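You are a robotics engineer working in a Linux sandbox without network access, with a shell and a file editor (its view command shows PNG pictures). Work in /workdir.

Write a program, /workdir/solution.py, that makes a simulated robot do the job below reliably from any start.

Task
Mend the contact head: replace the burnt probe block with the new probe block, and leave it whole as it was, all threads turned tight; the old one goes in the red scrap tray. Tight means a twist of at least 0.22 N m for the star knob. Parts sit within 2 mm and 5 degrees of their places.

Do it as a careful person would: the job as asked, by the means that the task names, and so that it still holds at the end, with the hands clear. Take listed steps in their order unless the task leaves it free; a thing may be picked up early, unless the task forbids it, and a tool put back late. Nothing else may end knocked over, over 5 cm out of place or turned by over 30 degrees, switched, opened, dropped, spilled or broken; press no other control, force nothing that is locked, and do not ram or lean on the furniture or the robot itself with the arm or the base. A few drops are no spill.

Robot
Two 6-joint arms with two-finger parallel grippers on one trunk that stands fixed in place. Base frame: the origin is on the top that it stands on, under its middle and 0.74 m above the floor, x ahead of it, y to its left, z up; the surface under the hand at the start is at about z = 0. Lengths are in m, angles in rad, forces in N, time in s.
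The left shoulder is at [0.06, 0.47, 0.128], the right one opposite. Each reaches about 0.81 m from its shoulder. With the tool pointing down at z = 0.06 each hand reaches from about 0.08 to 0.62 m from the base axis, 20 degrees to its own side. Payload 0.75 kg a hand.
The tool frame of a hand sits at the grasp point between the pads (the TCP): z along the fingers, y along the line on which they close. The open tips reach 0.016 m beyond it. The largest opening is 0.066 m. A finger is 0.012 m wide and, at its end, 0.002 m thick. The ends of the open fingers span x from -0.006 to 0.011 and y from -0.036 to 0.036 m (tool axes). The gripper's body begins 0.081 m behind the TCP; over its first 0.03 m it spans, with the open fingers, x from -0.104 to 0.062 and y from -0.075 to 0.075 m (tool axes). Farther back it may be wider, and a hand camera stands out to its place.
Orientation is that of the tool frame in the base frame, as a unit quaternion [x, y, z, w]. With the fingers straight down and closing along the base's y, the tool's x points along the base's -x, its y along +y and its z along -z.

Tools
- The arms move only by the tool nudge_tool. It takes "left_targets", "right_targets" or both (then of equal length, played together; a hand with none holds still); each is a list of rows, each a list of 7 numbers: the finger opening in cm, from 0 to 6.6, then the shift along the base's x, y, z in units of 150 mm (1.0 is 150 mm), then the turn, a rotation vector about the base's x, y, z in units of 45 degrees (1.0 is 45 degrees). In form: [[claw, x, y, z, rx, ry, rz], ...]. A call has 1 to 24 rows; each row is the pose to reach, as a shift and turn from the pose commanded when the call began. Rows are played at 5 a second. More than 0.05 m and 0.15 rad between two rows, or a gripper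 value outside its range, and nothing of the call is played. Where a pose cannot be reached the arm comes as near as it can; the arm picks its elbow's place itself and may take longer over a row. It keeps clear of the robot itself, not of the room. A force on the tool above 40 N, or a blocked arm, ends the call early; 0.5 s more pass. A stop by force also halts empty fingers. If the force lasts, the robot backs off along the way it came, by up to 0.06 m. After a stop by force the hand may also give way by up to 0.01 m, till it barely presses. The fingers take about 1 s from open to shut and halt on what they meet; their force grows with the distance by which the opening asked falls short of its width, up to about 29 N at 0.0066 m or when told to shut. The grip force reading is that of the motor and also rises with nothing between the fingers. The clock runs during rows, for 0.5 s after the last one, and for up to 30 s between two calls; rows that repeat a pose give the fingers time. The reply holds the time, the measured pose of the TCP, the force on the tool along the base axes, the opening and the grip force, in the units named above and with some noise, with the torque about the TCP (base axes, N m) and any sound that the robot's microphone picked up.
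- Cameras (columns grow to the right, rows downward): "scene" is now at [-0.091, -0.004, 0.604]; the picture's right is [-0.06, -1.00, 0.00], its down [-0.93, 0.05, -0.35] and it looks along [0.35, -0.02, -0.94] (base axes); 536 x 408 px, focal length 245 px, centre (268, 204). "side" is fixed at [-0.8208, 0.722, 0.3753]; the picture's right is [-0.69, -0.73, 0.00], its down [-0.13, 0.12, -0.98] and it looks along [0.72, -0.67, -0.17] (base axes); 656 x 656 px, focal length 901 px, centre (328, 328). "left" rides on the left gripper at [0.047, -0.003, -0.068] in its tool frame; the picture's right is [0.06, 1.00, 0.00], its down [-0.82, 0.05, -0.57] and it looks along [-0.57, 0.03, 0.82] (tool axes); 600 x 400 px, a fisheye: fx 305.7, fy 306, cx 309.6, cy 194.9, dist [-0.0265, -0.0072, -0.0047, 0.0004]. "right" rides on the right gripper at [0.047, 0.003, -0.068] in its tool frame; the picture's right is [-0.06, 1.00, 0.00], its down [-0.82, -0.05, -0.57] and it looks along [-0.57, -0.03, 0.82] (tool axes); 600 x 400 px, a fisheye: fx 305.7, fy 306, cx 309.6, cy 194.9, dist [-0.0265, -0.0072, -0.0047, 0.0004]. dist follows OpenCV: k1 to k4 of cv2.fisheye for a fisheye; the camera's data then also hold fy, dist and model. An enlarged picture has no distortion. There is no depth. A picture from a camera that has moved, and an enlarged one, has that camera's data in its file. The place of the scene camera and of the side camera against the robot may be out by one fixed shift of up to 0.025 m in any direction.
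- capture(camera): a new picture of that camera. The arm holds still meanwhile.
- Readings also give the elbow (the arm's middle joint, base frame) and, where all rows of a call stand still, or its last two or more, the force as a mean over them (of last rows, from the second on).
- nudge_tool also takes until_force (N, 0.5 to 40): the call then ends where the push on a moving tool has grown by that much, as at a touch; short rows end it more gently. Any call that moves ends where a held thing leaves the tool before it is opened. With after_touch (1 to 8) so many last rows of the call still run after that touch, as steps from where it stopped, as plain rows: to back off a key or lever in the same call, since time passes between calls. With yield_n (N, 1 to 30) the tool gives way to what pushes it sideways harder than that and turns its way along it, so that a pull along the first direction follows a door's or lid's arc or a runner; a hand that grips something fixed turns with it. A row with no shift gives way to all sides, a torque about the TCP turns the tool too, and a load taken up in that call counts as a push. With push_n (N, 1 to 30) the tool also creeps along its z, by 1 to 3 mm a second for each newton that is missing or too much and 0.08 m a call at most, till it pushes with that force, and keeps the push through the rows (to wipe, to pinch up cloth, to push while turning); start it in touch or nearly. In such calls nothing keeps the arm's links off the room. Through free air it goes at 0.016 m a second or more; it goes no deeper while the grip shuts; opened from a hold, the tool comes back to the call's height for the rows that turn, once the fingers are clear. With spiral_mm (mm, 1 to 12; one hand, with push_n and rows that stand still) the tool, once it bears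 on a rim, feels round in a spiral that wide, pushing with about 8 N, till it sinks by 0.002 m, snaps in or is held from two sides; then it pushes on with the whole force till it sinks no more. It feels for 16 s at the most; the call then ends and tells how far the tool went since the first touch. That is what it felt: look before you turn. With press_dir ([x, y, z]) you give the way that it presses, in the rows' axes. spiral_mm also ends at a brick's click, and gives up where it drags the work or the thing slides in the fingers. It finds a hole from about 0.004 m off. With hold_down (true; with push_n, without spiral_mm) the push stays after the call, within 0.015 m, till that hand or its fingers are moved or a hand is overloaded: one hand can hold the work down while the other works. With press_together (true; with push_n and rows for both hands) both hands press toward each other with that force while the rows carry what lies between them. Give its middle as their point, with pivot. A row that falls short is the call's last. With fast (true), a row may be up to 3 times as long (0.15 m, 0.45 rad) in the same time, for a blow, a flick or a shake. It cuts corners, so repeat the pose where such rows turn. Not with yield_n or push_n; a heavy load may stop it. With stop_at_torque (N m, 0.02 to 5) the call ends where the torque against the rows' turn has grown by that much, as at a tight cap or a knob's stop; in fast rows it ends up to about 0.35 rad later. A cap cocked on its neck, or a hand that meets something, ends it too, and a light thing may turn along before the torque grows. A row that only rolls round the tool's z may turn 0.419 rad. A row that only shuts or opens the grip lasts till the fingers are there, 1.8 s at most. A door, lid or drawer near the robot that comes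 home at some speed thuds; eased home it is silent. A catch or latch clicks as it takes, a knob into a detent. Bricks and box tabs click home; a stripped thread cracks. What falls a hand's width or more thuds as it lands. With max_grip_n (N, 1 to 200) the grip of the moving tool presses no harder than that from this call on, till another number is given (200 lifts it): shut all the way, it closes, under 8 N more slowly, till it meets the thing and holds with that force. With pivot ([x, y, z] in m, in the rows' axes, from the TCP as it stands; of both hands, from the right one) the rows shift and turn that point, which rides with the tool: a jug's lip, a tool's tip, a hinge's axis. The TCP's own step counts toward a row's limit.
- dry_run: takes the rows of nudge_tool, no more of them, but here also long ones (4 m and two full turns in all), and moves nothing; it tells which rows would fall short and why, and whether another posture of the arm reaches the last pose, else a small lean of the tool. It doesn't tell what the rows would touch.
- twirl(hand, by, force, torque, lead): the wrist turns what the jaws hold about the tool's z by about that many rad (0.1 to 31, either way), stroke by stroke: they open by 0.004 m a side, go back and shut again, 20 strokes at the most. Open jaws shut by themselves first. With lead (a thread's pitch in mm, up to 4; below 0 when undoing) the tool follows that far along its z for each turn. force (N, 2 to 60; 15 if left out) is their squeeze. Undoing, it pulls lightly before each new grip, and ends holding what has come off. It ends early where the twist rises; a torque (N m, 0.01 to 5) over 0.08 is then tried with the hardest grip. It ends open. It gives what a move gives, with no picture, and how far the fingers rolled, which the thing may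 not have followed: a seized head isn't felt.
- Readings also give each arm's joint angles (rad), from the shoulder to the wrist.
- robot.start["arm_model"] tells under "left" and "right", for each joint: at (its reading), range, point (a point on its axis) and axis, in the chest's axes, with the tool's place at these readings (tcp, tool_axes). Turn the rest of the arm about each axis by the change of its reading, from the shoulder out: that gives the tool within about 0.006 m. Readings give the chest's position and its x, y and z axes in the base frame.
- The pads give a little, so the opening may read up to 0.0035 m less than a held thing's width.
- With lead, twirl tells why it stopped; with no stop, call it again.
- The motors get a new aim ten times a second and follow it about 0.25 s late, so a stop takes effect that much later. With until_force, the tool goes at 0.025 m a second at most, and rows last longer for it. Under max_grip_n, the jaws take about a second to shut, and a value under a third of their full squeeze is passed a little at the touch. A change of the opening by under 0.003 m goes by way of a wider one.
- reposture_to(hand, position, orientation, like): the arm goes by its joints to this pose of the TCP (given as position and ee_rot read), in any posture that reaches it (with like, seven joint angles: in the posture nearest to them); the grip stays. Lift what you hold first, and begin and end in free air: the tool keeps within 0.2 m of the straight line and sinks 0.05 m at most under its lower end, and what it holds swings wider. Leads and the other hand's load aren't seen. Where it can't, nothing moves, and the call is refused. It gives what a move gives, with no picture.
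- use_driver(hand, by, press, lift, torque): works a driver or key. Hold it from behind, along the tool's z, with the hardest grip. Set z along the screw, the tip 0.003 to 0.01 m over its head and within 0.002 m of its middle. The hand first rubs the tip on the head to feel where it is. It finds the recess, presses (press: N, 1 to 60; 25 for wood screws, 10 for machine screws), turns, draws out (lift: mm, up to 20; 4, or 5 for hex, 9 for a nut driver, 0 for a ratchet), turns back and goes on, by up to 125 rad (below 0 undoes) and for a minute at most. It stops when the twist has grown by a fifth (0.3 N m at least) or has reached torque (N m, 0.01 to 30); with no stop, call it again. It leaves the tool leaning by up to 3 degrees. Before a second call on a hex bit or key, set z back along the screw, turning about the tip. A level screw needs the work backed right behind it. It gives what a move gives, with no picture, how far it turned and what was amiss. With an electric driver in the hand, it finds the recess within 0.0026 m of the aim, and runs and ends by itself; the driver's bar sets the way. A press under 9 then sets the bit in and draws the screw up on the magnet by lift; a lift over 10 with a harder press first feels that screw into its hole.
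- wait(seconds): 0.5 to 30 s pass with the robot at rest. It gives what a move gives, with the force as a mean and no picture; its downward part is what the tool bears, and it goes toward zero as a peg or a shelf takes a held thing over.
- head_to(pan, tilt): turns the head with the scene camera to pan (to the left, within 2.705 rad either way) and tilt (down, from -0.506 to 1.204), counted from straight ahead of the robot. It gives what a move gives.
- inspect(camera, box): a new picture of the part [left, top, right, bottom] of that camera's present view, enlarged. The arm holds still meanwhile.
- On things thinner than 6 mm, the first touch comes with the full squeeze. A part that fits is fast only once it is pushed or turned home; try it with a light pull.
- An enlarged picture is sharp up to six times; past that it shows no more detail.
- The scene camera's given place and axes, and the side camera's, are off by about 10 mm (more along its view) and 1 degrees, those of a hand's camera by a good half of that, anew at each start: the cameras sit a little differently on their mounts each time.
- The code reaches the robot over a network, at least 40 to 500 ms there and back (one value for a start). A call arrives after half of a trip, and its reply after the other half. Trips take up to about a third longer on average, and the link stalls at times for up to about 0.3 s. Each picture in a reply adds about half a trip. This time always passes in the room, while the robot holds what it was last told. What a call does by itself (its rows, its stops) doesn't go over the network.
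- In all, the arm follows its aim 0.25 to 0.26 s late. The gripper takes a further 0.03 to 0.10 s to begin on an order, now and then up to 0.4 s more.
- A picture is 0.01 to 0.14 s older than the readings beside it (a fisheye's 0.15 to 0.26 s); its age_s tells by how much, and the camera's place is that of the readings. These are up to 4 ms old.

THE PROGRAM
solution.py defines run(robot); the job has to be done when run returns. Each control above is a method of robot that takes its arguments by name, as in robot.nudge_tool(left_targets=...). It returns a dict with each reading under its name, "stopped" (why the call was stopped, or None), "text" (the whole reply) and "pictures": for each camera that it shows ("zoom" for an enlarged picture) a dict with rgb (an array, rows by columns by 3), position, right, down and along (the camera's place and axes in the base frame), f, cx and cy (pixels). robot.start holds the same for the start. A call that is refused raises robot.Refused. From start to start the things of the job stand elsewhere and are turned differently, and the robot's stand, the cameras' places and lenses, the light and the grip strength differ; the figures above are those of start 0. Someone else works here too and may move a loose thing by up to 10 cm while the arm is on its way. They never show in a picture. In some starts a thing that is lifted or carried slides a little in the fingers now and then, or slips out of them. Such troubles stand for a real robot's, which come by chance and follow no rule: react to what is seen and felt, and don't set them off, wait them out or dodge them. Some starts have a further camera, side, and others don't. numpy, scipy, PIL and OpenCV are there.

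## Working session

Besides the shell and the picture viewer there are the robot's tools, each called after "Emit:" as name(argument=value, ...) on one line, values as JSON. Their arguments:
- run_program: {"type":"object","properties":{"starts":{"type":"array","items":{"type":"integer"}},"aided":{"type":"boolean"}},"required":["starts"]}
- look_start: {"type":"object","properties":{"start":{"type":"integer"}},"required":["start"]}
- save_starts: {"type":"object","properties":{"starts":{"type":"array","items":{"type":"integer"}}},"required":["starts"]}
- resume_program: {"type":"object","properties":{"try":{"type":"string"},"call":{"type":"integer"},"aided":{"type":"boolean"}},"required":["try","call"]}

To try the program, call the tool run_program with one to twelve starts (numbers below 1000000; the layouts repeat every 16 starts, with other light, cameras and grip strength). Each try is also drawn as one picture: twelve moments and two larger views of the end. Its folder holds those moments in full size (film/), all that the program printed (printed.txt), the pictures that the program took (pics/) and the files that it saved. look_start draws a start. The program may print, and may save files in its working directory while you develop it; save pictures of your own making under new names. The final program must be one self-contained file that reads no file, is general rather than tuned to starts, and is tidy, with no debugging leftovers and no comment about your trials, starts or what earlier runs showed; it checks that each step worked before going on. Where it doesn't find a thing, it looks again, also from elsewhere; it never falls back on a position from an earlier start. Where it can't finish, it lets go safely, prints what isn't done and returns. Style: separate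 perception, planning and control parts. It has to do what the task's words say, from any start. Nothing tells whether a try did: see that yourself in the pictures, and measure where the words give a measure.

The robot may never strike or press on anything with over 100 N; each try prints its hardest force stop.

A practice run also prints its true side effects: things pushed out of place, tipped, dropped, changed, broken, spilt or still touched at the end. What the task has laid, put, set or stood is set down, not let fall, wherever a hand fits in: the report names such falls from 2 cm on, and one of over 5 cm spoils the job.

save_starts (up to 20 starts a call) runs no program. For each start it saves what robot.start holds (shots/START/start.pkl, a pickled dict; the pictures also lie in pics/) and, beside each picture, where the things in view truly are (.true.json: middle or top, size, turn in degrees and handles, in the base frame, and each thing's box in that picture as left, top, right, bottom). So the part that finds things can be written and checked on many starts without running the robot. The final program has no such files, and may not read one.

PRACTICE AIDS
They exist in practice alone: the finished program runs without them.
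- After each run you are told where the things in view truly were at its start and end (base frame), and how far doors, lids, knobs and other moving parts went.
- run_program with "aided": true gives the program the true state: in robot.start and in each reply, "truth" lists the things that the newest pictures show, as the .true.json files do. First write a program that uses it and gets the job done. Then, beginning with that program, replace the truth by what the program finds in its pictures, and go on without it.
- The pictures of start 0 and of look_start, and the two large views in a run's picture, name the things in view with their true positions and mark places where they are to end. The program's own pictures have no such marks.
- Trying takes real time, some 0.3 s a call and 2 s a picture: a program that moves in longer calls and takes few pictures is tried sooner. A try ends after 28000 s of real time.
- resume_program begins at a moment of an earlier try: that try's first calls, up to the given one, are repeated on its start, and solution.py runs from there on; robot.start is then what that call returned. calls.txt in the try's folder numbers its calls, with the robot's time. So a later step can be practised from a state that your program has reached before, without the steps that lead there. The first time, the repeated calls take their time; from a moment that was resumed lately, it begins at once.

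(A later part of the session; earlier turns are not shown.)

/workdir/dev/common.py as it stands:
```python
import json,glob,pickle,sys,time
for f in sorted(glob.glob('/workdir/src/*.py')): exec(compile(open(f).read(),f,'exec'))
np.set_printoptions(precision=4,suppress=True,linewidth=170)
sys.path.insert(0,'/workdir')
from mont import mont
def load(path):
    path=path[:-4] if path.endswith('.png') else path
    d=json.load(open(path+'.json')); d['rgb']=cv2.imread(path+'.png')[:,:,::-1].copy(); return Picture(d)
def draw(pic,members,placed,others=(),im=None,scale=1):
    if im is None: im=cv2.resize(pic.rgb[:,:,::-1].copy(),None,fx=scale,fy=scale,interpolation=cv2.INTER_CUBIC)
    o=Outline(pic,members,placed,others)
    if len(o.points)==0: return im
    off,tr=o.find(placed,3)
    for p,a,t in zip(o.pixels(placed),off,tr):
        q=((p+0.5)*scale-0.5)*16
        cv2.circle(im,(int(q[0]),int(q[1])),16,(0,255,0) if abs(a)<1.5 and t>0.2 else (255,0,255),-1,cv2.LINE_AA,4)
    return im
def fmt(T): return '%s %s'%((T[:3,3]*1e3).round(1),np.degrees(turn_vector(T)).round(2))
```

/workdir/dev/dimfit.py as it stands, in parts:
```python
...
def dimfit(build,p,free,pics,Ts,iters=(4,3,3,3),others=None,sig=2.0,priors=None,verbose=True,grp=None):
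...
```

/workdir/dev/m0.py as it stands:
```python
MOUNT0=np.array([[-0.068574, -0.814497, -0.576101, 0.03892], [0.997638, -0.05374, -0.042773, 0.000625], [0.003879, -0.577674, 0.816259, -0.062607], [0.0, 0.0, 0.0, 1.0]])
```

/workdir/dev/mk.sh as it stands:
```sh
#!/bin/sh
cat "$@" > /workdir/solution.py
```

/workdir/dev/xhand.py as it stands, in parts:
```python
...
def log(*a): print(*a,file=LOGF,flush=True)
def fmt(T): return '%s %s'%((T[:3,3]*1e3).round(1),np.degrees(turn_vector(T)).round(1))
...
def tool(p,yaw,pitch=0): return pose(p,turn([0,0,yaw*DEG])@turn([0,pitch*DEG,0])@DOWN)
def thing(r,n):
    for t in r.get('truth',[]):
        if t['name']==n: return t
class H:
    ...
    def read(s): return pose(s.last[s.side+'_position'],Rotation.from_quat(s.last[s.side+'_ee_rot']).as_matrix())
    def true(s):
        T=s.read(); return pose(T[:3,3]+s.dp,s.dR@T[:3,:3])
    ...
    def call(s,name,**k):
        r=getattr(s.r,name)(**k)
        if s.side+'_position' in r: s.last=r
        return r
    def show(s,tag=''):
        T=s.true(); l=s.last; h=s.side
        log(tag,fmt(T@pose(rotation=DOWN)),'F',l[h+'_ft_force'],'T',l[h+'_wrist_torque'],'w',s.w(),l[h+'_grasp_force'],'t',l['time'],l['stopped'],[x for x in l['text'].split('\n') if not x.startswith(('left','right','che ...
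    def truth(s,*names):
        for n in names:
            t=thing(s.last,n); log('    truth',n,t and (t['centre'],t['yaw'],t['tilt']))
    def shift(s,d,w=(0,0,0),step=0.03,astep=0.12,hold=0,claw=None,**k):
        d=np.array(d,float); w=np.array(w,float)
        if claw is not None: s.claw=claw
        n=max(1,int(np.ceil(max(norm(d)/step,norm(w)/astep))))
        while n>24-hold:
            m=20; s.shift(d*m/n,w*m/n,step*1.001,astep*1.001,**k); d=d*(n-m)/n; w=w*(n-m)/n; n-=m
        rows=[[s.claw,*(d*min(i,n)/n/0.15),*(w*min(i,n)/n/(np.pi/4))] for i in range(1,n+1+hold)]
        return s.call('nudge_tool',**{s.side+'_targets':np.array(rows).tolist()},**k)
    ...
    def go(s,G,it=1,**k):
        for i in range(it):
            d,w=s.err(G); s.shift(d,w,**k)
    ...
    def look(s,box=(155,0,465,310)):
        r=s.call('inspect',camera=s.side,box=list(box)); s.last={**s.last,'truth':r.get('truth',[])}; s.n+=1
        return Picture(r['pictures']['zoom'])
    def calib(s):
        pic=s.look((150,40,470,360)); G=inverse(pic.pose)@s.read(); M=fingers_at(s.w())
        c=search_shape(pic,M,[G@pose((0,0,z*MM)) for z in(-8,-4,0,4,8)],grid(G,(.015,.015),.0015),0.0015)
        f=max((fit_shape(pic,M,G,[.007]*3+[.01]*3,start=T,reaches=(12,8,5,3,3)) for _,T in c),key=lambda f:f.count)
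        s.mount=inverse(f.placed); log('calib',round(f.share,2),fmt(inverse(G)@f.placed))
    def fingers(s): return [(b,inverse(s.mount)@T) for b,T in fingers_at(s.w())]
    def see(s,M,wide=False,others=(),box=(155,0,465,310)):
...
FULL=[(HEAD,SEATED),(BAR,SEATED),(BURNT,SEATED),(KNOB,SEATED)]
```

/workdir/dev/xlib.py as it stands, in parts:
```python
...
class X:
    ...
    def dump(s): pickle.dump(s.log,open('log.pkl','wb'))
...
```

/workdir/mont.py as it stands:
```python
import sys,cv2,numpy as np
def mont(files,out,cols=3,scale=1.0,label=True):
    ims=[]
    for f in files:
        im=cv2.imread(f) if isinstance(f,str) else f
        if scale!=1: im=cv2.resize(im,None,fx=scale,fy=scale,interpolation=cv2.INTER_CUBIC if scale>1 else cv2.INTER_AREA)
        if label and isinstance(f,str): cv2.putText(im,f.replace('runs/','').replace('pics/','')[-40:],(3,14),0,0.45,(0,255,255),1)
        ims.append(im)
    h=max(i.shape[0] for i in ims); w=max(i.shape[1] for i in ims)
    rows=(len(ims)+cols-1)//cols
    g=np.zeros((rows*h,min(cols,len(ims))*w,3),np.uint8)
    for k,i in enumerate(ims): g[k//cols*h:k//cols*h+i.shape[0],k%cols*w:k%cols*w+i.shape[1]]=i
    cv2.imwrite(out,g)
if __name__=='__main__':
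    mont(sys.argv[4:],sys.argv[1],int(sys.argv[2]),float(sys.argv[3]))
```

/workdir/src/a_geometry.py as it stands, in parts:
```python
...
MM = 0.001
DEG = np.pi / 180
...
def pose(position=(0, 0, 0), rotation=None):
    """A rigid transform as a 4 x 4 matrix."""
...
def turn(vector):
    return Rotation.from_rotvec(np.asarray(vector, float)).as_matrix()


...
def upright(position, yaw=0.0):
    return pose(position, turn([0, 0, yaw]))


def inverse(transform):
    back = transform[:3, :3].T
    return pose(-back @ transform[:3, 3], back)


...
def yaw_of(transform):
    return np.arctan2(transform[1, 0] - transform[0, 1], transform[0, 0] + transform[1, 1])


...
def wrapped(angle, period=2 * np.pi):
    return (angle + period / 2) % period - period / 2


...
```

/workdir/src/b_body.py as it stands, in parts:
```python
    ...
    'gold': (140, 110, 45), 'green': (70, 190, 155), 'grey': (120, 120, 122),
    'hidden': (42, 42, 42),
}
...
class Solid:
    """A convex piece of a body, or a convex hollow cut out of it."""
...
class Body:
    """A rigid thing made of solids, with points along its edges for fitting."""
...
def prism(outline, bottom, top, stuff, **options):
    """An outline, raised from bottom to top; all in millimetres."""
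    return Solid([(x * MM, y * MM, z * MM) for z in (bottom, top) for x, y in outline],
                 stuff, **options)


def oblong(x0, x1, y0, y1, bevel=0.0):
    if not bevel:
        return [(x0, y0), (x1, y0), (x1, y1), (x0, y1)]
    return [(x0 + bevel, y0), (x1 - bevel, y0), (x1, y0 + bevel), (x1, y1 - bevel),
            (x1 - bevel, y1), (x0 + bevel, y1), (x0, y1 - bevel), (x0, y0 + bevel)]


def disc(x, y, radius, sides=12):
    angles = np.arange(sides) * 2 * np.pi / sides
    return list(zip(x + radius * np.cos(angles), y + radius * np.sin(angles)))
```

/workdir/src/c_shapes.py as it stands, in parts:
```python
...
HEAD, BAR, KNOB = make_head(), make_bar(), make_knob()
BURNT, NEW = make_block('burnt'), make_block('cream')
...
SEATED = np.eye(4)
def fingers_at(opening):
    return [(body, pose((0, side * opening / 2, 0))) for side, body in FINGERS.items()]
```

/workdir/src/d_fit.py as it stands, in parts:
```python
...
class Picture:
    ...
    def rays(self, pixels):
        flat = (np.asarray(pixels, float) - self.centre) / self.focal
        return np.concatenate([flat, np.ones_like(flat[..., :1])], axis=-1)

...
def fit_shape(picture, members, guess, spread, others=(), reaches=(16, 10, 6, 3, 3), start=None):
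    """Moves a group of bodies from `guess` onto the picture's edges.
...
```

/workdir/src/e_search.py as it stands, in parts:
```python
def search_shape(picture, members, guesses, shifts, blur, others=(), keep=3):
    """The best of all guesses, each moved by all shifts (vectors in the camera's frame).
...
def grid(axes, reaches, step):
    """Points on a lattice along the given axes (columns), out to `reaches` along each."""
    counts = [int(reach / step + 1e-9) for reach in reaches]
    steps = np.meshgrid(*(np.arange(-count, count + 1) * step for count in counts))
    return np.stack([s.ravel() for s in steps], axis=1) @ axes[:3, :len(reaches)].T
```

View /tmp/m.png

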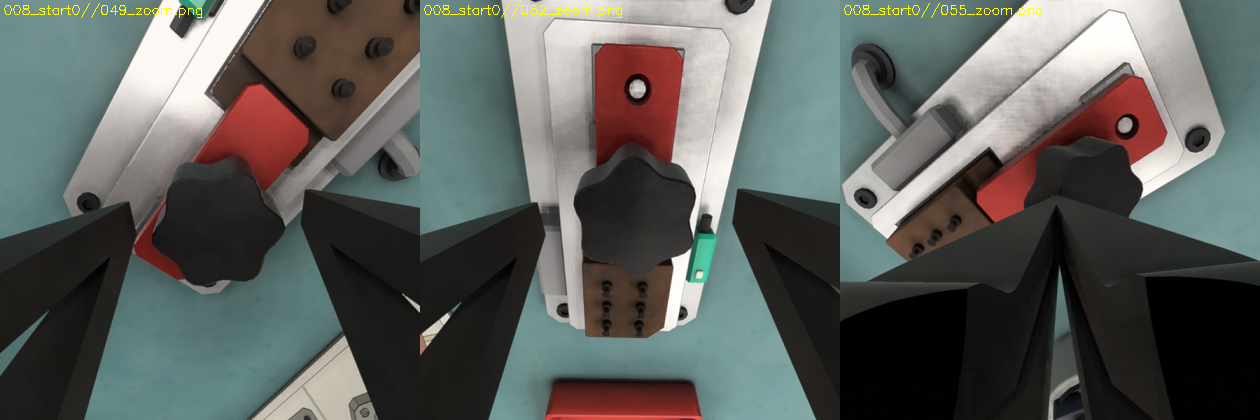

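```bash
cd /workdir
cat >> dev/xhand.py <<'E'
def find_knob(h,pic,W,M=()):
    C=inverse(h.true()@h.mount); O=h.fingers()+[(b,C@T) for b,T in M]; K=[(KNOB,SEATED)]
    c=search_shape(pic,K,[C@W@upright((0,0,0),a*DEG) for a in range(0,60,10)],grid(C,(.012,.012),.0015),0.0015,O)
    f=max((fit_shape(pic,K,T,[.01,.01,.005,.01,.01,.3],O,reaches=(10,6,4,3)) for _,T in c),key=lambda f:f.count)
    T=inverse(C)@f.placed; log('knob',round(f.share,2),fmt(T)); return T
E
cat > dev/e7.py <<'E'
def run(robot):
    o=np.array([0.18,-0.074,0]); R=H(robot,'right',o); R.mount=MOUNT0
    R.call('wait',seconds=0.5); R.dp=R.dp+[-0.003,-0.003,-0.002]; R.dR=turn(np.array([-2.0,1.5,-1])*DEG)
    R.claw=6.0
    R.go(tool((0,0,0.115),90)); pic=R.see(FULL[:3],True)
    K=find_knob(R,pic,pose((0,0,0.007)),FULL[:3]); yaw=90+wrapped(yaw_of(K)/DEG,60)
    G=tool((0,0,0.094),yaw)
    R.go(G,it=3,step=0.01); R.see(FULL[:3]); R.go(G,it=2); R.show('at')
    R.shift((0,0,0),claw=0); R.show('shut')
    for i in range(3):
        R.shift((0,0,0.005)); R.show('lift'); R.truth('star knob')
    R.shift((0,0,0.02)); R.look(); R.truth('star knob')
    for i in range(2): R.go(tool((0.0,-0.13,0.13),90))
    R.go(tool((0.0,-0.13,0.045),90),it=2); R.look(); R.truth('star knob')
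    for i in range(8):
        R.shift((0,0,-0.003)); R.show('down'); R.truth('star knob')
        if thing(R.last,'star knob')['centre'][2]<0.0135 and i>5: break
    R.shift((0,0,0),claw=6); R.shift((0,0,0.04)); R.look();  R.truth('star knob')
    R.go(tool((0.0,-0.13,0.04),90,-35)); R.look((210,50,410,250))
    R.go(tool((0.0,-0.1,0.13),90))
    R.go(tool((0.0,0.0,0.10),90),it=2); R.see(FULL[:3])
    G=tool((0,-0.003,0.067),90); R.go(G,it=3,step=0.01); R.see(FULL[:3]); R.go(G,it=2); R.show('at bar')
    R.shift((0,0,0),claw=0); R.show('shut'); R.look()
    for i in range(5):
        R.shift((0,0,0.006)); R.show('lift'); R.truth('clamp bar')
    R.look()
    R.go(tool((0.0,-0.003,0.13),90)); R.go(tool((0.07,-0.16,0.13),90)); R.go(tool((0.07,-0.16,0.035),90),it=2)
    for i in range(7):
        R.shift((0,0,-0.003)); R.show('down'); R.truth('clamp bar')
    R.shift((0,0,0),claw=6); R.shift((0,0,0.04)); R.look();  R.truth('clamp bar')
    R.go(tool((0.05,-0.13,0.15),90)); R.go(tool((0.0,0.0,0.10),90),it=2); R.look()
    R.go(tool((0.0,0.0,0.10),20)); R.look()
    R.go(tool((0.0,-0.2,0.2),90))
    L=H(robot,'left',o); L.last=R.last
    L.go(tool((0.04,0.3,0.12),-90)); L.calib()
    L.go(tool((0.0,0.05,0.14),-90),it=2); M=[(HEAD,SEATED),(BURNT,SEATED)]; L.see(M,True)
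    L.go(tool((0.0,0.056,0.10),-90),it=2); L.see(M)
    G=tool((0,0.056,0.064),-90); L.go(G,it=3,step=0.01); L.see(M); L.go(G,it=2); L.show('at block')
    L.shift((0,0,0),claw=0); L.show('shut'); L.look()
    for i in range(5):
        L.shift((0,0,0.006)); L.show('lift'); L.truth('burnt probe block')
    L.go(tool((0.0,0.056,0.12),-90)); L.go(tool((0.0,0.274,0.12),-90)); L.go(tool((0.0,0.274,0.05),-90),it=2); L.look()
    for i in range(7):
        L.shift((0,0,-0.003)); L.show('down'); L.truth('burnt probe block')
    L.shift((0,0,0),claw=6); L.shift((0,0,0.04)); L.look(); L.shift((0,0.05,0.12))
    R.last=L.last
    for p,y,pi in[((0,0.02,0.11),90,0),((0,0.05,0.08),90,0),((0,0.0,0.09),45,0),((0.01,0.03,0.10),0,0),((0.01,0.05,0.09),-60,0),((0.0,0.0,0.09),90,-25),((0.0,0.0,0.1),130,-10)]:
        R.go(tool(p,y,pi),it=2); R.see([(HEAD,SEATED)],True)
E
dev/mk.sh src/*.py dev/xhand.py dev/m0.py dev/e7.py
```

```text
(no output)
```

Emit:
resume_program(try="007_start0", call=30, aided=true)

```text
start 0: the program ran to its end; ended at 436 s after 129 calls; force stops 0; side effects: none; picture: runs/009_start0/film.png
truly, at the start (base frame, m): new probe block middle [0.031, -0.282, 0.017], turned -54.0 degrees; clamp bar middle [0.18, -0.077, 0.054], turned -90.0 degrees; star knob middle [0.18, -0.074, 0.073], turned -90.0 degrees; burnt probe block middle [0.18, -0.022, 0.051], turned -90.0 degrees; scrap tray top [0.175, 0.2, 0.004], turned -90.0 degrees; leaflet middle [0.424, -0.088, 0.133], turned -80.0 degrees; red scrap tray middle [0.175, 0.2, 0.018], turned -90.0 degrees
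truly, at the end (base frame, m): new probe block middle [0.031, -0.282, 0.017], turned -54.0 degrees; clamp bar middle [0.25, -0.234, 0.006], turned -90.0 degrees; star knob middle [0.18, -0.202, 0.013], turned 151.0 degrees; burnt probe block middle [0.181, 0.195, 0.021], turned -89.0 degrees; scrap tray top [0.175, 0.2, 0.004], turned -90.0 degrees; red scrap tray middle [0.175, 0.2, 0.018], turned -90.0 degrees; leaflet middle [0.424, -0.088, 0.133], turned -80.0 degrees
```

```bash
cd /workdir; d=$(ls -d runs/*/ | tail -1); cat $d/log.txt | sed 's/ None \[\]//; s/T \[.*\] w/w/' | awk '/truth/{printf " %s",substr($0,index($0,"(")) ; next}{printf "\n%s",$0}'; ls $d/pics/*_zoom.png | wc -l;  python3 mont.py /tmp/m.png 4 0.7 $(ls $d/pics/*_zoom.png | tail -n 26 | sed -n '3,6p;9,13p;17,19p');python3 mont.py /tmp/m2.png 3 0.85 $(ls $d/pics/*_zoom.png | tail -n 7 | sed -n '1,2p;4,7p')
```

```text
see 0.76 380 change [-5.  -7.2 -5.2] [ 3.7 -0.6  0.2]
knob 0.92 [-0.2  0.1  7.5] [-0.   0.1 40.1]
see 0.71 352 change [0.5 0.5 1.1] [-0.1  0.3 -0.4]
at [ 0.6  1.4 95.6] [ 0.3 -0.5 70.3] F [-0.4, -1.6, 0.3] w 0.0598 0.1 t 293.2
shut [ 0.7  1.5 95.6] [ 0.3 -0.5 70.3] F [-1.2, -1.4, 0.0] w 0.0301 28.8 t 294.6
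lift [ 0.6  0.9 96. ] [ 0.1 -0.4 70.4] F [-2.7, -0.4, -1.0] w 0.0301 28.8 t 295.6 ([0.18, -0.074, 0.081], 130.0, 0)
lift [ 0.6  1.1 99.7] [-0.2 -0.  70.4] F [-0.7, 0.4, -2.2] w 0.0301 29.3 t 296.5 ([0.18, -0.074, 0.084], 130.0, 1)
lift [  0.5   0.3 102. ] [-0.4  0.3 70.5] F [-0.2, 1.2, -2.0] w 0.0301 28.6 t 297.6 ([0.18, -0.075, 0.086], 130.0, 1) ([0.18, -0.076, 0.107], 130.0, 1) ([0.179, -0.206, 0.028], 151.0, 1)
down [  -0.8 -129.9   41.5] [-0.   0.1 90.4] F [-0.2, -0.1, 0.5] w 0.0301 29.6 t 305.7 ([0.179, -0.205, 0.025], 151.0, 1)
down [  -0.7 -129.    39.8] [-0.   0.1 90.4] F [1.5, 0.0, 0.3] w 0.0301 28.6 t 306.7 ([0.179, -0.204, 0.024], 151.0, 1)
down [  -0.4 -129.    37. ] [-0.  -0.1 90.4] F [1.0, -0.5, 1.6] w 0.0301 29.0 t 307.6 ([0.179, -0.204, 0.021], 151.0, 1)
down [  -0.3 -128.4   34.4] [-0.  -0.1 90.4] F [0.5, -0.1, 0.1] w 0.0301 29.0 t 308.6 ([0.179, -0.204, 0.018], 151.0, 1)
down [  -0.2 -128.3   30.9] [-0.  -0.1 90.3] F [1.3, 0.5, 0.7] w 0.0301 28.9 t 309.6 ([0.179, -0.203, 0.015], 151.0, 1)
down [  -0.3 -128.2   28.9] [-0.  -0.1 90.3] F [0.0, -0.1, 3.5] w 0.0301 28.5 t 310.6 ([0.179, -0.203, 0.013], 151.0, 1)
down [  -0.2 -128.    28.8] [-0.  -0.2 90.3] F [-0.1, -2.9, 10.9] w 0.0301 29.2 t 311.6 ([0.179, -0.203, 0.013], 151.0, 1) ([0.18, -0.202, 0.013], 151.0, 0)
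see 0.91 443 change [-0.1 -0.1 -0.3] [ 0.  -0.1  0.1]
see 0.93 387 change [-0.5  0.6  0.3] [-0.2  0.2 -0.4]
at bar [ 1.3 -3.4 64.9] [-0.3  0.1 90. ] F [-0.8, -0.2, 0.0] w 0.0602 0.1 t 329.3
shut [ 0.7 -2.7 65.3] [-0.1 -0.  89.5] F [-0.2, 1.0, 3.2] w 0.0248 29.5 t 330.9
lift [ 0.3 -3.1 65.4] [-0.2  0.1 89.5] F [-0.3, 3.9, -2.4] w 0.0248 29.1 t 332.3 ([0.18, -0.077, 0.054], -91.0, 0)
lift [ 0.3 -2.8 70.2] [-0.3  0.5 89.5] F [0.1, 1.9, -1.4] w 0.0248 29.1 t 333.2 ([0.18, -0.077, 0.059], -91.0, 1)
lift [-0.2 -3.3 75.4] [-0.6  0.8 89.7] F [1.0, 4.0, -3.1] w 0.0248 29.1 t 334.2 ([0.18, -0.078, 0.064], -91.0, 1)
lift [-0.5 -2.9 81.3] [-0.4  0.9 89.7] F [0.4, 2.9, -3.3] w 0.0248 29.3 t 335.2 ([0.18, -0.078, 0.07], -91.0, 1)
lift [-0.6 -2.9 88.2] [-0.3  0.8 89.9] F [0.4, 3.6, -3.3] w 0.0248 29.1 t 336.2 ([0.18, -0.078, 0.077], -91.0, 1)
down [  69.5 -160.3   30.4] [-0.1  0.  90.2] F [-0.1, -0.7, 0.2] w 0.0248 28.6 t 343.3 ([0.249, -0.235, 0.019], -90.0, 1)
down [  69.8 -160.    27.6] [-0.2 -0.2 90.2] F [0.0, -0.2, 1.4] w 0.0248 29.0 t 344.3 ([0.25, -0.235, 0.015], -90.0, 1)
down [  70.  -159.9   25.1] [-0.2 -0.2 90.2] F [0.4, -0.8, 1.5] w 0.0248 29.2 t 345.3 ([0.25, -0.235, 0.013], -89.0, 1)
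down [  70.  -160.3   22.3] [-0.2 -0.2 90.2] F [0.4, 0.6, 0.4] w 0.0248 28.7 t 346.2 ([0.25, -0.235, 0.01], -89.0, 1)
down [  70.1 -160.2   19.2] [-0.2 -0.2 90. ] F [0.7, -1.4, -0.3] w 0.0248 29.2 t 347.2 ([0.25, -0.235, 0.007], -89.0, 1)
down [  70.5 -159.5   18.4] [-0.2 -0.5 90. ] F [0.2, -1.4, 8.8] w 0.0248 29.3 t 348.2 ([0.25, -0.234, 0.006], -89.0, 0)
down [  70.5 -159.5   18.2] [-0.2 -0.8 90. ] F [-2.6, -2.6, 18.7] w 0.0248 29.0 t 349.2 ([0.25, -0.234, 0.006], -90.0, 0) ([0.25, -0.234, 0.006], -90.0, 0)
calib 0.6 [-1.8  0.6  0.9] [-0.1 -0.3 -0. ]
see 0.92 467 change [ 7.1  4.4 -1.4] [ 1.7  1.4 -2.5]
see 0.91 462 change [-0.2  0.1  0.7] [-0.  -0.  -0.3]
see 0.97 440 change [-0.2  0.  -0.2] [ 0.   0.1 -0.2]
at block [-0.2 54.2 64.9] [ -0.   -0.1 -90.2] F [-0.4, 1.5, -0.4] w 0.0662 0.1 t 381.3
shut [-0.  53.8 65. ] [ -0.   -0.4 -90.2] F [-1.2, 1.5, 0.0] w 0.039 29.2 t 383.2
lift [ 0.3 54.1 67.6] [  0.2   0.  -90.2] F [-0.7, 3.3, -1.1] w 0.039 28.8 t 384.6 ([0.18, -0.022, 0.054], -90.0, 0)
lift [ 0.7 53.3 72.4] [  0.2   0.  -90.2] F [-2.2, 2.9, -1.2] w 0.039 28.8 t 385.5 ([0.181, -0.023, 0.058], -90.0, 0)
lift [ 0.4 53.9 75.4] [  0.5   0.4 -90.1] F [-0.4, 1.7, -2.4] w 0.039 29.0 t 386.5 ([0.18, -0.022, 0.061], -90.0, 1)
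lift [ 0.2 53.7 78.1] [  0.5   0.7 -90.2] F [-0.1, 0.9, -1.1] w 0.039 28.7 t 387.5 ([0.18, -0.022, 0.064], -90.0, 1)
lift [ 0.5 53.6 83.1] [  0.6   0.8 -90.2] F [-0.3, -0.9, -2.6] w 0.039 29.2 t 388.5 ([0.18, -0.022, 0.069], -90.0, 1)
down [ -0.2 278.1  43.1] [  0.3   1.  -90. ] F [0.4, 1.8, -0.3] w 0.039 28.4 t 395.8 ([0.178, 0.202, 0.029], -89.0, 1)
down [  0.4 276.7  40.3] [  0.3   0.9 -90. ] F [-0.3, 1.2, 0.0] w 0.039 28.9 t 396.8 ([0.178, 0.2, 0.026], -89.0, 1)
down [  1.  274.4  38. ] [  0.1   0.5 -89.8] F [0.1, 0.5, 1.4] w 0.039 29.0 t 397.8 ([0.179, 0.198, 0.023], -89.0, 1)
down [  1.7 273.   36. ] [  0.2   0.3 -90.2] F [-0.2, 0.9, 1.9] w 0.039 29.0 t 398.7 ([0.18, 0.197, 0.021], -89.0, 0)
down [  2.4 272.   35.4] [  0.1  -0.1 -90.2] F [-1.0, 1.9, 8.5] w 0.039 28.8 t 399.7 ([0.181, 0.196, 0.021], -89.0, 0)
down [  2.6 271.6  35.3] [  0.1  -0.2 -90.2] F [-0.9, 3.7, 17.7] w 0.039 29.3 t 400.7 ([0.181, 0.195, 0.021], -89.0, 0)
down [  2.5 271.2  35.3] [ -0.   -0.5 -90.2] F [-2.7, 6.1, 27.3] w 0.039 28.4 t 401.7 ([0.181, 0.195, 0.021], -89.0, 0)
see 0.78 171 change [-2.5 -1.4 -0.1] [-0.2 -0.1  0.5]
see 0.71 119 change [ 0.4  1.  -0.4] [-0.  -0.2 -0.1]
see 0.9 180 change [ 2.  -1.7  0.6] [ 0.2 -0.3 -0.2]
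see 0.99 131 change [-0.4 -0.8 -0.3] [-0.3  0.1  0.2]
see 0.93 196 change [ 0.5 -1.3 -0.3] [-0.6 -0.1  0.1]
see 0.82 155 change [-5.5  3.6  5.2] [-2.8  1.1 -0.2]
see 0.87 180 change [ 4.2  7.1 -2.9] [4.2 2.4 0.4]28
```

View /tmp/m.png

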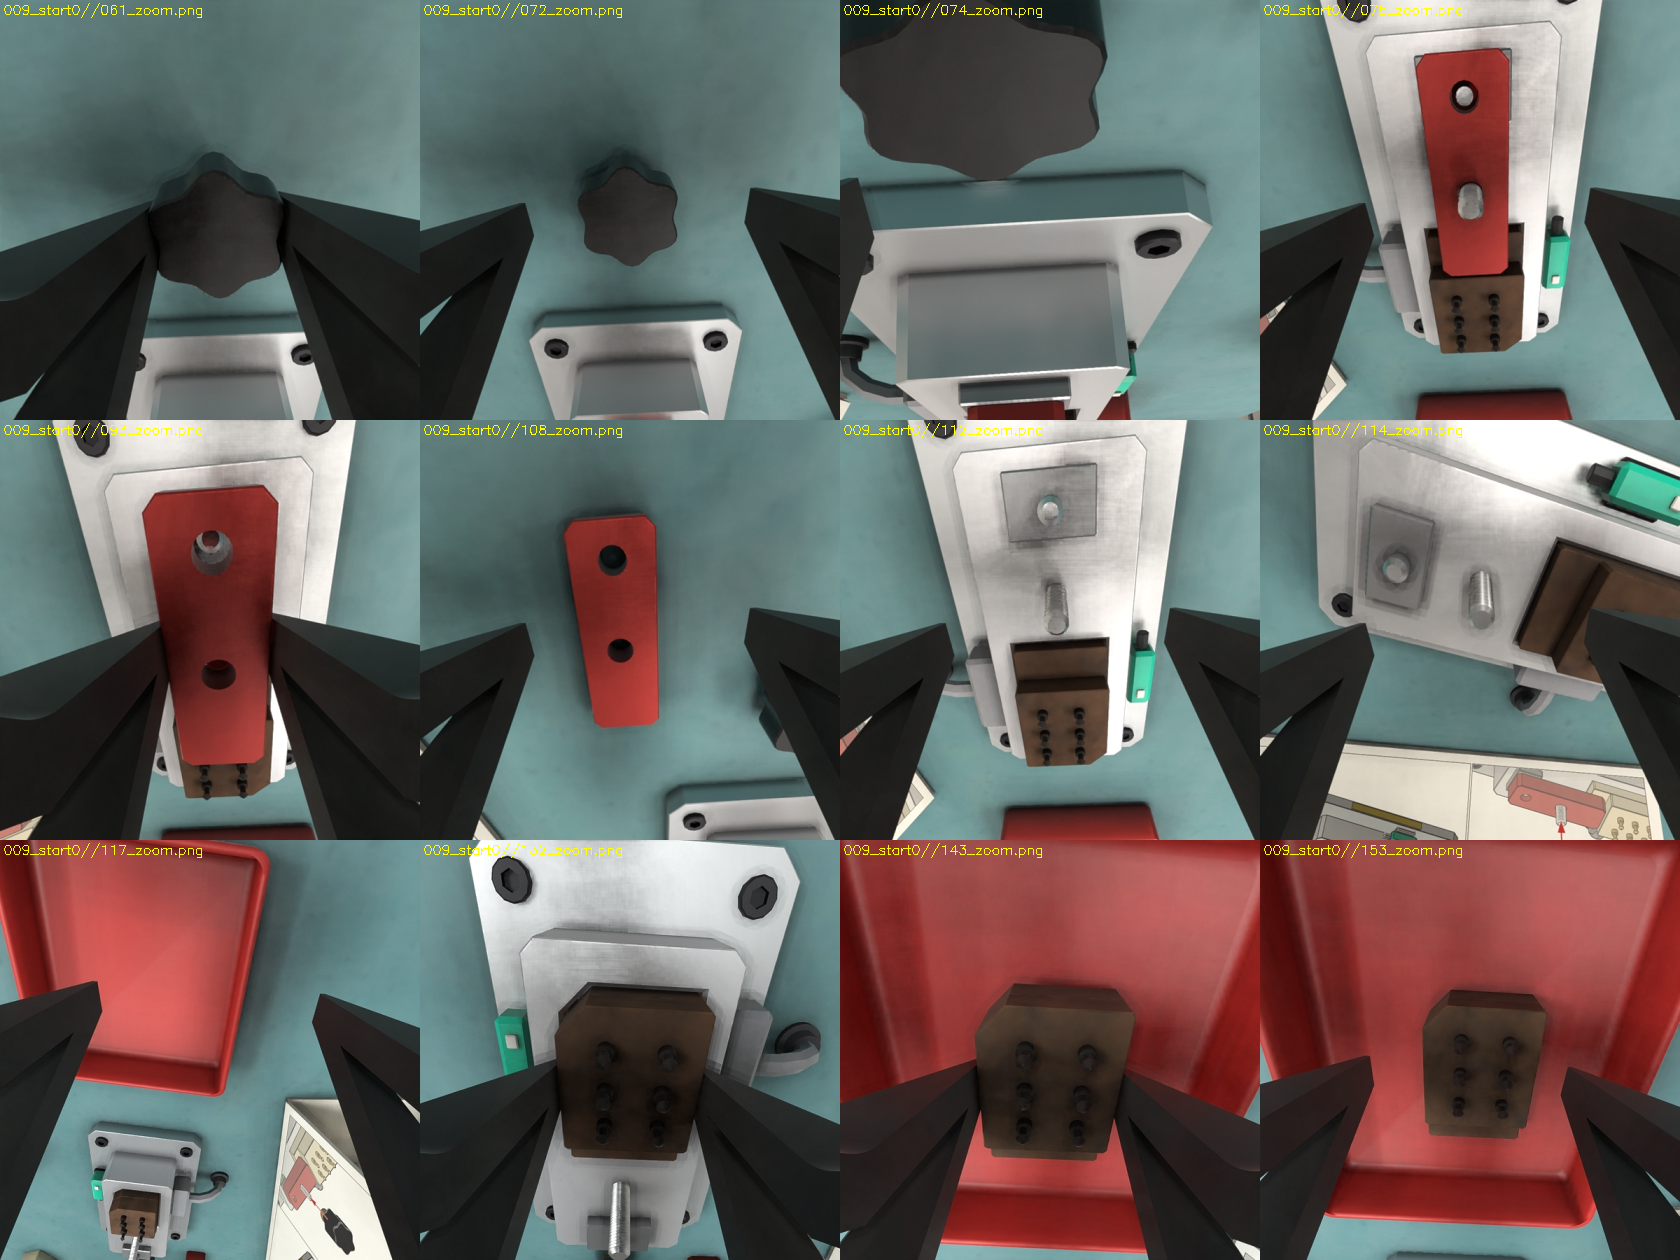

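View /tmp/m2.png

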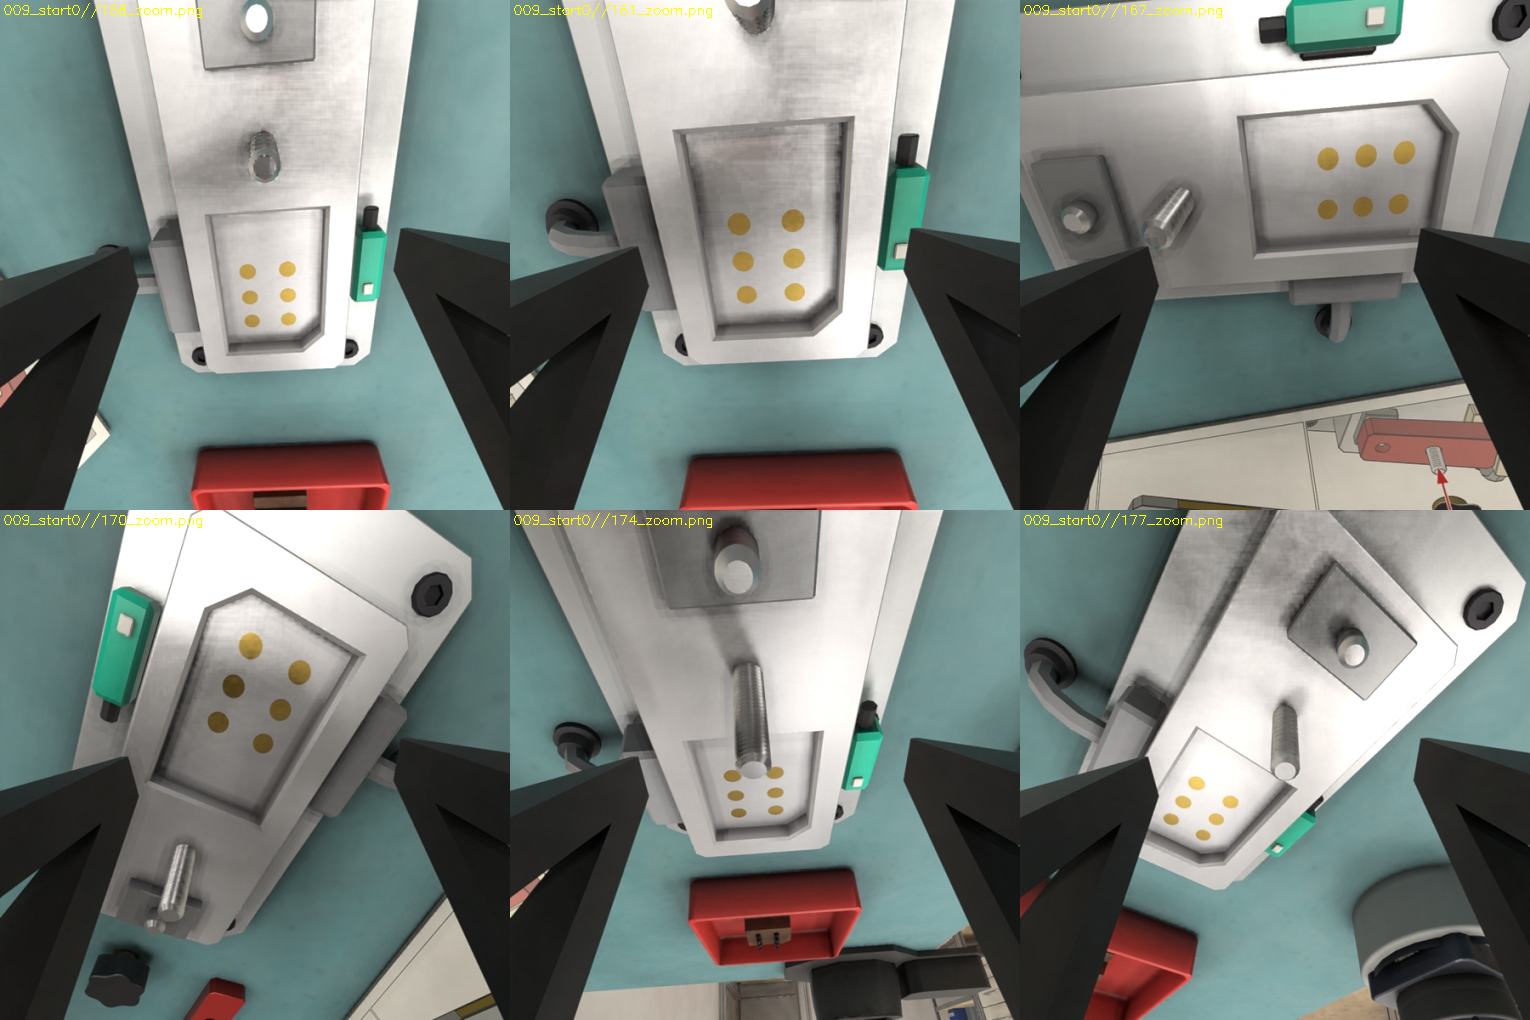

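```bash
cd /workdir
cat > dev/dims3.py <<'E'
exec(open('/workdir/dev/common.py').read()); exec(open('/workdir/dev/dimfit.py').read())
d='runs/009_start0/'; F=sorted(glob.glob(d+'pics/*zoom.png')); F=[f for f in F if int(f.split('/')[-1][:3])>0]
rr=pickle.load(open(d+'right_rec.pkl','rb')); ll=pickle.load(open(d+'left_rec.pkl','rb'))
P={}
for r in rr+ll:
    for f in F:
        j=json.load(open(f[:-4]+'.json'))
        if np.abs(np.array(j['position'])-r['cam'][:3,3]).max()<1e-6: P[f.split('/')[-1][:3]]=(load(f),r)
print(list(P))
def on(n,px,z):
    pic,r=P[n]; C=inverse(r['placed']); v=C[:3,:3]@pic.rays(np.array(px)/0.85); return ((C[:3,3]+v*(z*MM-C[2,3])/v[2])*1e3).round(1)
for z in(72,74,76,78): print('stud',z,on('174',(243,259),z),on('177',(265,260),z),on('167',(136,236),z),on('158',(264,167),z))
for z in(54,56,58): print('pin',z,on('174',(228,65),z),on('177',(334,144),z),on('167',(57,221),z))
print('heel',[on('177',p,48) for p in[(317,53),(396,133),(345,189),(267,121)]])
print('pocket',[on('161',p,44) for p in[(163,130),(344,116),(332,315),(305,335),(202,341)]])
print('pads',[on('161',p,34) for p in[(229,224),(283,220),(233,261),(284,258),(237,294),(285,292)]])
for z in (24,28): print('sensor',[on('170',p,z) for p in[(115,77),(158,97),(135,190),(93,173),(125,115)]],[on('167',p,z) for p in[(268,35),(380,28),(355,17)]])
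pickle.dump(P,open('/tmp/P.pkl','wb'))
E
python3 dev/dims3.py
```

```text
['043', '047', '078', '082', '158', '161', '164', '167', '170', '174', '177', '121', '124', '128']
stud 72 [ 0.4  7.6 72. ] [-5.4  0.8 72. ] [ 0.7 -1.  72. ] [ 0.6  3.3 72. ]
stud 74 [ 0.4  5.4 74. ] [-4.7 -0.3 74. ] [-0.  -0.3 74. ] [ 0.6  2.9 74. ]
stud 76 [ 0.4  3.2 76. ] [-4.  -1.3 76. ] [-0.7  0.4 76. ] [ 0.6  2.5 76. ]
stud 78 [ 0.3  1.  78. ] [-3.3 -2.4 78. ] [-1.4  1.1 78. ] [ 0.7  2.1 78. ]
pin 54 [  0.3 -22.7  54. ] [ -4.5 -29.2  54. ] [  0.7 -29.6  54. ]
pin 56 [  0.2 -23.5  56. ] [ -4.  -29.5  56. ] [  0.1 -28.4  56. ]
pin 58 [  0.2 -24.4  58. ] [ -3.4 -29.8  58. ] [ -0.5 -27.3  58. ]
heel [array([ 11.4, -40.5,  48. ]), array([-17.5, -40.1,  48. ]), array([-17.6, -21.1,  48. ]), array([ 12.2, -21.6,  48. ])]
pocket [array([21.4, 22.7, 44. ]), array([-21. ,  22.8,  44. ]), array([-21. ,  77.4,  44. ]), array([-12.6,  84.7,  44. ]), array([21.5, 84.9, 44. ])]
pads [array([ 9.2, 49.6, 34. ]), array([-6.8, 49.5, 34. ]), array([ 9.3, 61.5, 34. ]), array([-6.9, 61.6, 34. ]), array([ 9.1, 73.5, 34. ]), array([-6.9, 73.8, 34. ])]
sensor [array([-47.8,  66.4,  24. ]), array([-35.3,  67.1,  24. ]), array([-34.3,  38.4,  24. ]), array([-48. ,  37.8,  24. ]), array([-42.8,  58.4,  24. ])] [array([-39.4,  36.2,  24. ]), array([-38.5,  68.7,  24. ]), array([-41.5,  61.3,  24. ])]
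sensor [array([-46.8,  67. ,  28. ]), array([-34.7,  67.6,  28. ]), array([-33.7,  39.9,  28. ]), array([-46.9,  39.2,  28. ]), array([-42. ,  59.2,  28. ])] [array([-39.1,  36.1,  28. ]), array([-38.3,  67.6,  28. ]), array([-41.2,  60.4,  28. ])]
```

```bash
cd /workdir; sed -i "s/'hidden': (42, 42, 42),/'yellow': (205, 170, 80), 'hidden': (42, 42, 42),/" src/b_body.py; cat > dev/shapes2.py <<'E'
HP=dict(pw=51.64,py0=-70.57,py1=118.54,pb=7.84,pz=12.72,sx=39.04,sy0=-58.03,sy1=106.01,sr=5.89,sz=14.71,hw=30,hy0=-45,hy1=95,hb=4,hz=44,
  gx0=-47,gx1=-34,gy0=37,gy1=68,gz0=17,gz1=28,gb=2.5,dx=8,dy0=48,dy1=72,dr=3,dz=34,cx1=46,cy0=31,cy1=73,cz=34,str=4,stz=74,stc=1.3,
  bw=13,by0=-40,by1=34,bb=3.1,bhy=-28,bhr=4.5,bhr0=4.5,bz0=48,bz1=60,
  kw=20,ky0=22,ky1=82,kys=36,kc=8,kb=1,kzs=48,kzt=58.8,px=8,py=48,pyy=72,pr=2.3,pzt=66,
  r0=16.35,r1=1.65,nz0=69.7,nz1=84.8,kph=30.)
def head_p(p):
    pl=oblong(-p['pw'],p['pw'],p['py0'],p['py1'],p['pb'])
    S=[prism(pl,p['pz']-0.3,p['pz'],'metal'),
       prism(oblong(-p['hw'],p['hw'],p['hy0'],p['hy1'],p['hb']),p['pz'],p['hz'],'metal'),
       prism([(-21,21),(21,21),(21,83),(-13,83),(-21,75)],p['dz'],50,'metal',hollow=True,tracked=False)]
    for x in(-1,1):
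        for y in(p['sy0'],p['sy1']): S.append(prism(disc(x*p['sx'],y,p['sr']),p['pz']-.2,p['sz'],'black'))
        for y in np.linspace(p['dy0'],p['dy1'],3): S.append(prism(disc(x*p['dx'],y,p['dr']),p['dz']-1,p['dz']+.2,'yellow'))
    S.append(Solid(np.array([(x,y,z) for y in(p['gy0'],p['gy1']) for x,z in oblong(p['gx0'],p['gx1'],p['gz0'],p['gz1'],p['gb'])])*MM,'green'))
    S.append(prism(oblong(-49,-32,40,65),12,17,'hidden',tracked=False))
    S.append(prism(oblong(-44,-37,28,37),19,26,'hidden',tracked=False))
    S.append(prism(oblong(30,p['cx1'],p['cy0'],p['cy1']),13,p['cz'],'grey'))
    S.append(prism(oblong(44,82,43,61),0,31,'hidden',tracked=False))
    S.append(Solid(np.array([(x,y,z) for r,z in((p['str'],44),(p['str'],p['stz']-p['stc']),(p['str']-p['stc'],p['stz'])) for x,y in disc(0,0,r)])*MM,'grey'))
    S.append(prism(disc(0,-28,4),44,57,'hidden',tracked=False))
    return Body(S)
def bar_p(p):
    return Body([prism(oblong(-p['bw'],p['bw'],p['by0'],p['by1'],p['bb']),p['bz0'],p['bz1'],'red'),
      prism(disc(0,0,p['bhr0'],16),p['bz1']-.2,p['bz1']+.05,'black'),prism(disc(0,p['bhy'],p['bhr'],16),p['bz1']-.2,p['bz1']+.05,'black')])
def block_p(p,st='burnt',pin='black'):
    w,b,c=p['kw'],p['kb'],p['kc']
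    def ol(y0): return [(-w+b,y0),(w-b,y0),(w,y0+b),(w,p['ky1']-b),(w-b,p['ky1']),(-w+c,p['ky1']),(-w,p['ky1']-c),(-w,y0+b)]
    return Body([prism(ol(p['ky0']),34,p['kzs'],st),prism(ol(p['kys']),p['kzs'],p['kzt'],st)]+[prism(disc(s*p['px'],y,p['pr'],8),p['kzt']-1,p['pzt'],pin) for s in(-1,1) for y in np.linspace(p['py'],p['pyy'],3)])
def knob_p(p):
    a=np.arange(37)*2*np.pi/36; r=p['r0']+p['r1']*np.cos(6*a); a=a+p['kph']*DEG
    P=np.c_[r*np.cos(a),r*np.sin(a)]
    return Body([prism([(0,0),P[i],P[i+1]],p['nz0'],p['nz1'],'black') for i in range(36)],spacing=0.003)
E
cat > dev/dims4.py <<'E'
exec(open('/workdir/dev/common.py').read()); exec(open('/workdir/dev/dimfit.py').read()); exec(open('/workdir/dev/shapes2.py').read())
import functools
P=pickle.load(open('/tmp/P.pkl','rb')); V,T1,_=pickle.load(open('/tmp/Ts2.pkl','rb'))
pics=[load(f'/workdir/runs/{v}_zoom') for v in V]; Ts=list(T1); kind=['hbok']*len(V)
m=P['078'][1]['mount']; others=[[(b,inverse(m)@T) for b,T in fingers_at(0.066)]]*len(V)
for n,k in {'078':'hbo','082':'hbo','158':'h','161':'h','164':'h','167':'h','170':'h','174':'h','177':'h','121':'ho','124':'ho','128':'ho'}.items():
    pic,r=P[n]; pics.append(pic); Ts.append(r['placed']); kind.append(k); others.append([(b,inverse(r['mount'])@T) for b,T in fingers_at(r['w'])])
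I=np.eye(4); fn=dict(h=head_p,b=bar_p,o=block_p,k=knob_p)
class Rec(dict):
    def __getitem__(s,k): s.used.add(k); return dict.__getitem__(s,k)
used={}
for c in fn: r=Rec(HP); r.used=set(); fn[c](r); used[c]=sorted(r.used)
@functools.lru_cache(200)
def mk(c,vals): return fn[c](dict(zip(used[c],vals)))
def mem(p,i): return [(mk(c,tuple(p[k] for k in used[c])),I) for c in kind[i]]
mem.key=lambda i:kind[i]
p=dict(HP)
for i in range(len(pics)): Ts[i]=fit_shape(pics[i],mem(p,i),Ts[i],[.005]*3+[.05]*3,others[i],reaches=(16,10,6,4)).placed
free='pw py0 py1 pb pz sx sy0 sy1 sr sz hw hy0 hy1 hz gx0 gx1 gy0 gy1 gz0 gz1 gb dx dy0 dy1 dr dz cx1 cy0 cy1 cz str stz bhy bhr kc kys kzt px py pyy pr pzt r0 r1 nz0 nz1 bb'.split()
p,Ts=dimfit(mem,p,free,pics,Ts,iters=(12,10,8,6,5,4,4,3,3),others=others)
pickle.dump((p,Ts),open('/tmp/Ts4.pkl','wb'))
mont([draw(pics[i],mem(p,i),Ts[i],others[i]) for i in (1,7,9,11,12,13)],'/tmp/m.png',3,0.9)
E
time python3 dev/dims4.py
```

```text
med [0.16 0.11 0.18 0.15 0.13 0.13 0.15 0.17 0.09 0.08 0.1  0.13 0.12 0.06 0.07 0.16 0.14 0.14]
pw=51.78(0.03), py0=-70.81(0.06), py1=118.66(0.05), pb=7.90(0.03), pz=12.28(0.08), sx=39.03(0.03), sy0=-58.14(0.05), sy1=105.98(0.04), sr=5.92(0.01), sz=14.64(0.09), hw=30.97(0.04), hy0=-46.05(0.13), hy1=93.84(0.13), hz=42.08(0.12), gx0=-46.83(0.06), gx1=-35.81(0.06), gy0=37.54(0.08), gy1=66.80(0.08), gz0=21.83(0.42), gz1=29.74(0.15), gb=0.84(0.21), dx=8.47(2.00), dy0=48.25(2.00), dy1=72.00(2.00), dr=3.53(2.00), dz=34.11(2.00), cx1=46.61(0.06), cy0=32.51(0.12), cy1=75.01(0.09), cz=34.05(0.14), str=3.98(0.04), stz=74.05(0.18), bhy=-28.32(0.06), bhr=3.51(0.04), kc=7.82(0.07), kys=35.86(0.06), kzt=58.80(0.06), px=7.45(0.04), py=47.01(0.08), pyy=70.77(0.07), pr=1.95(0.04), pzt=66.88(0.13), r0=16.37(0.03), r1=1.65(0.03), nz0=69.75(0.23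), nz1=84.72(0.14), bb=3.02(0.05)
real	0m50.371s
user	1m4.765s
sys	0m1.410s
```

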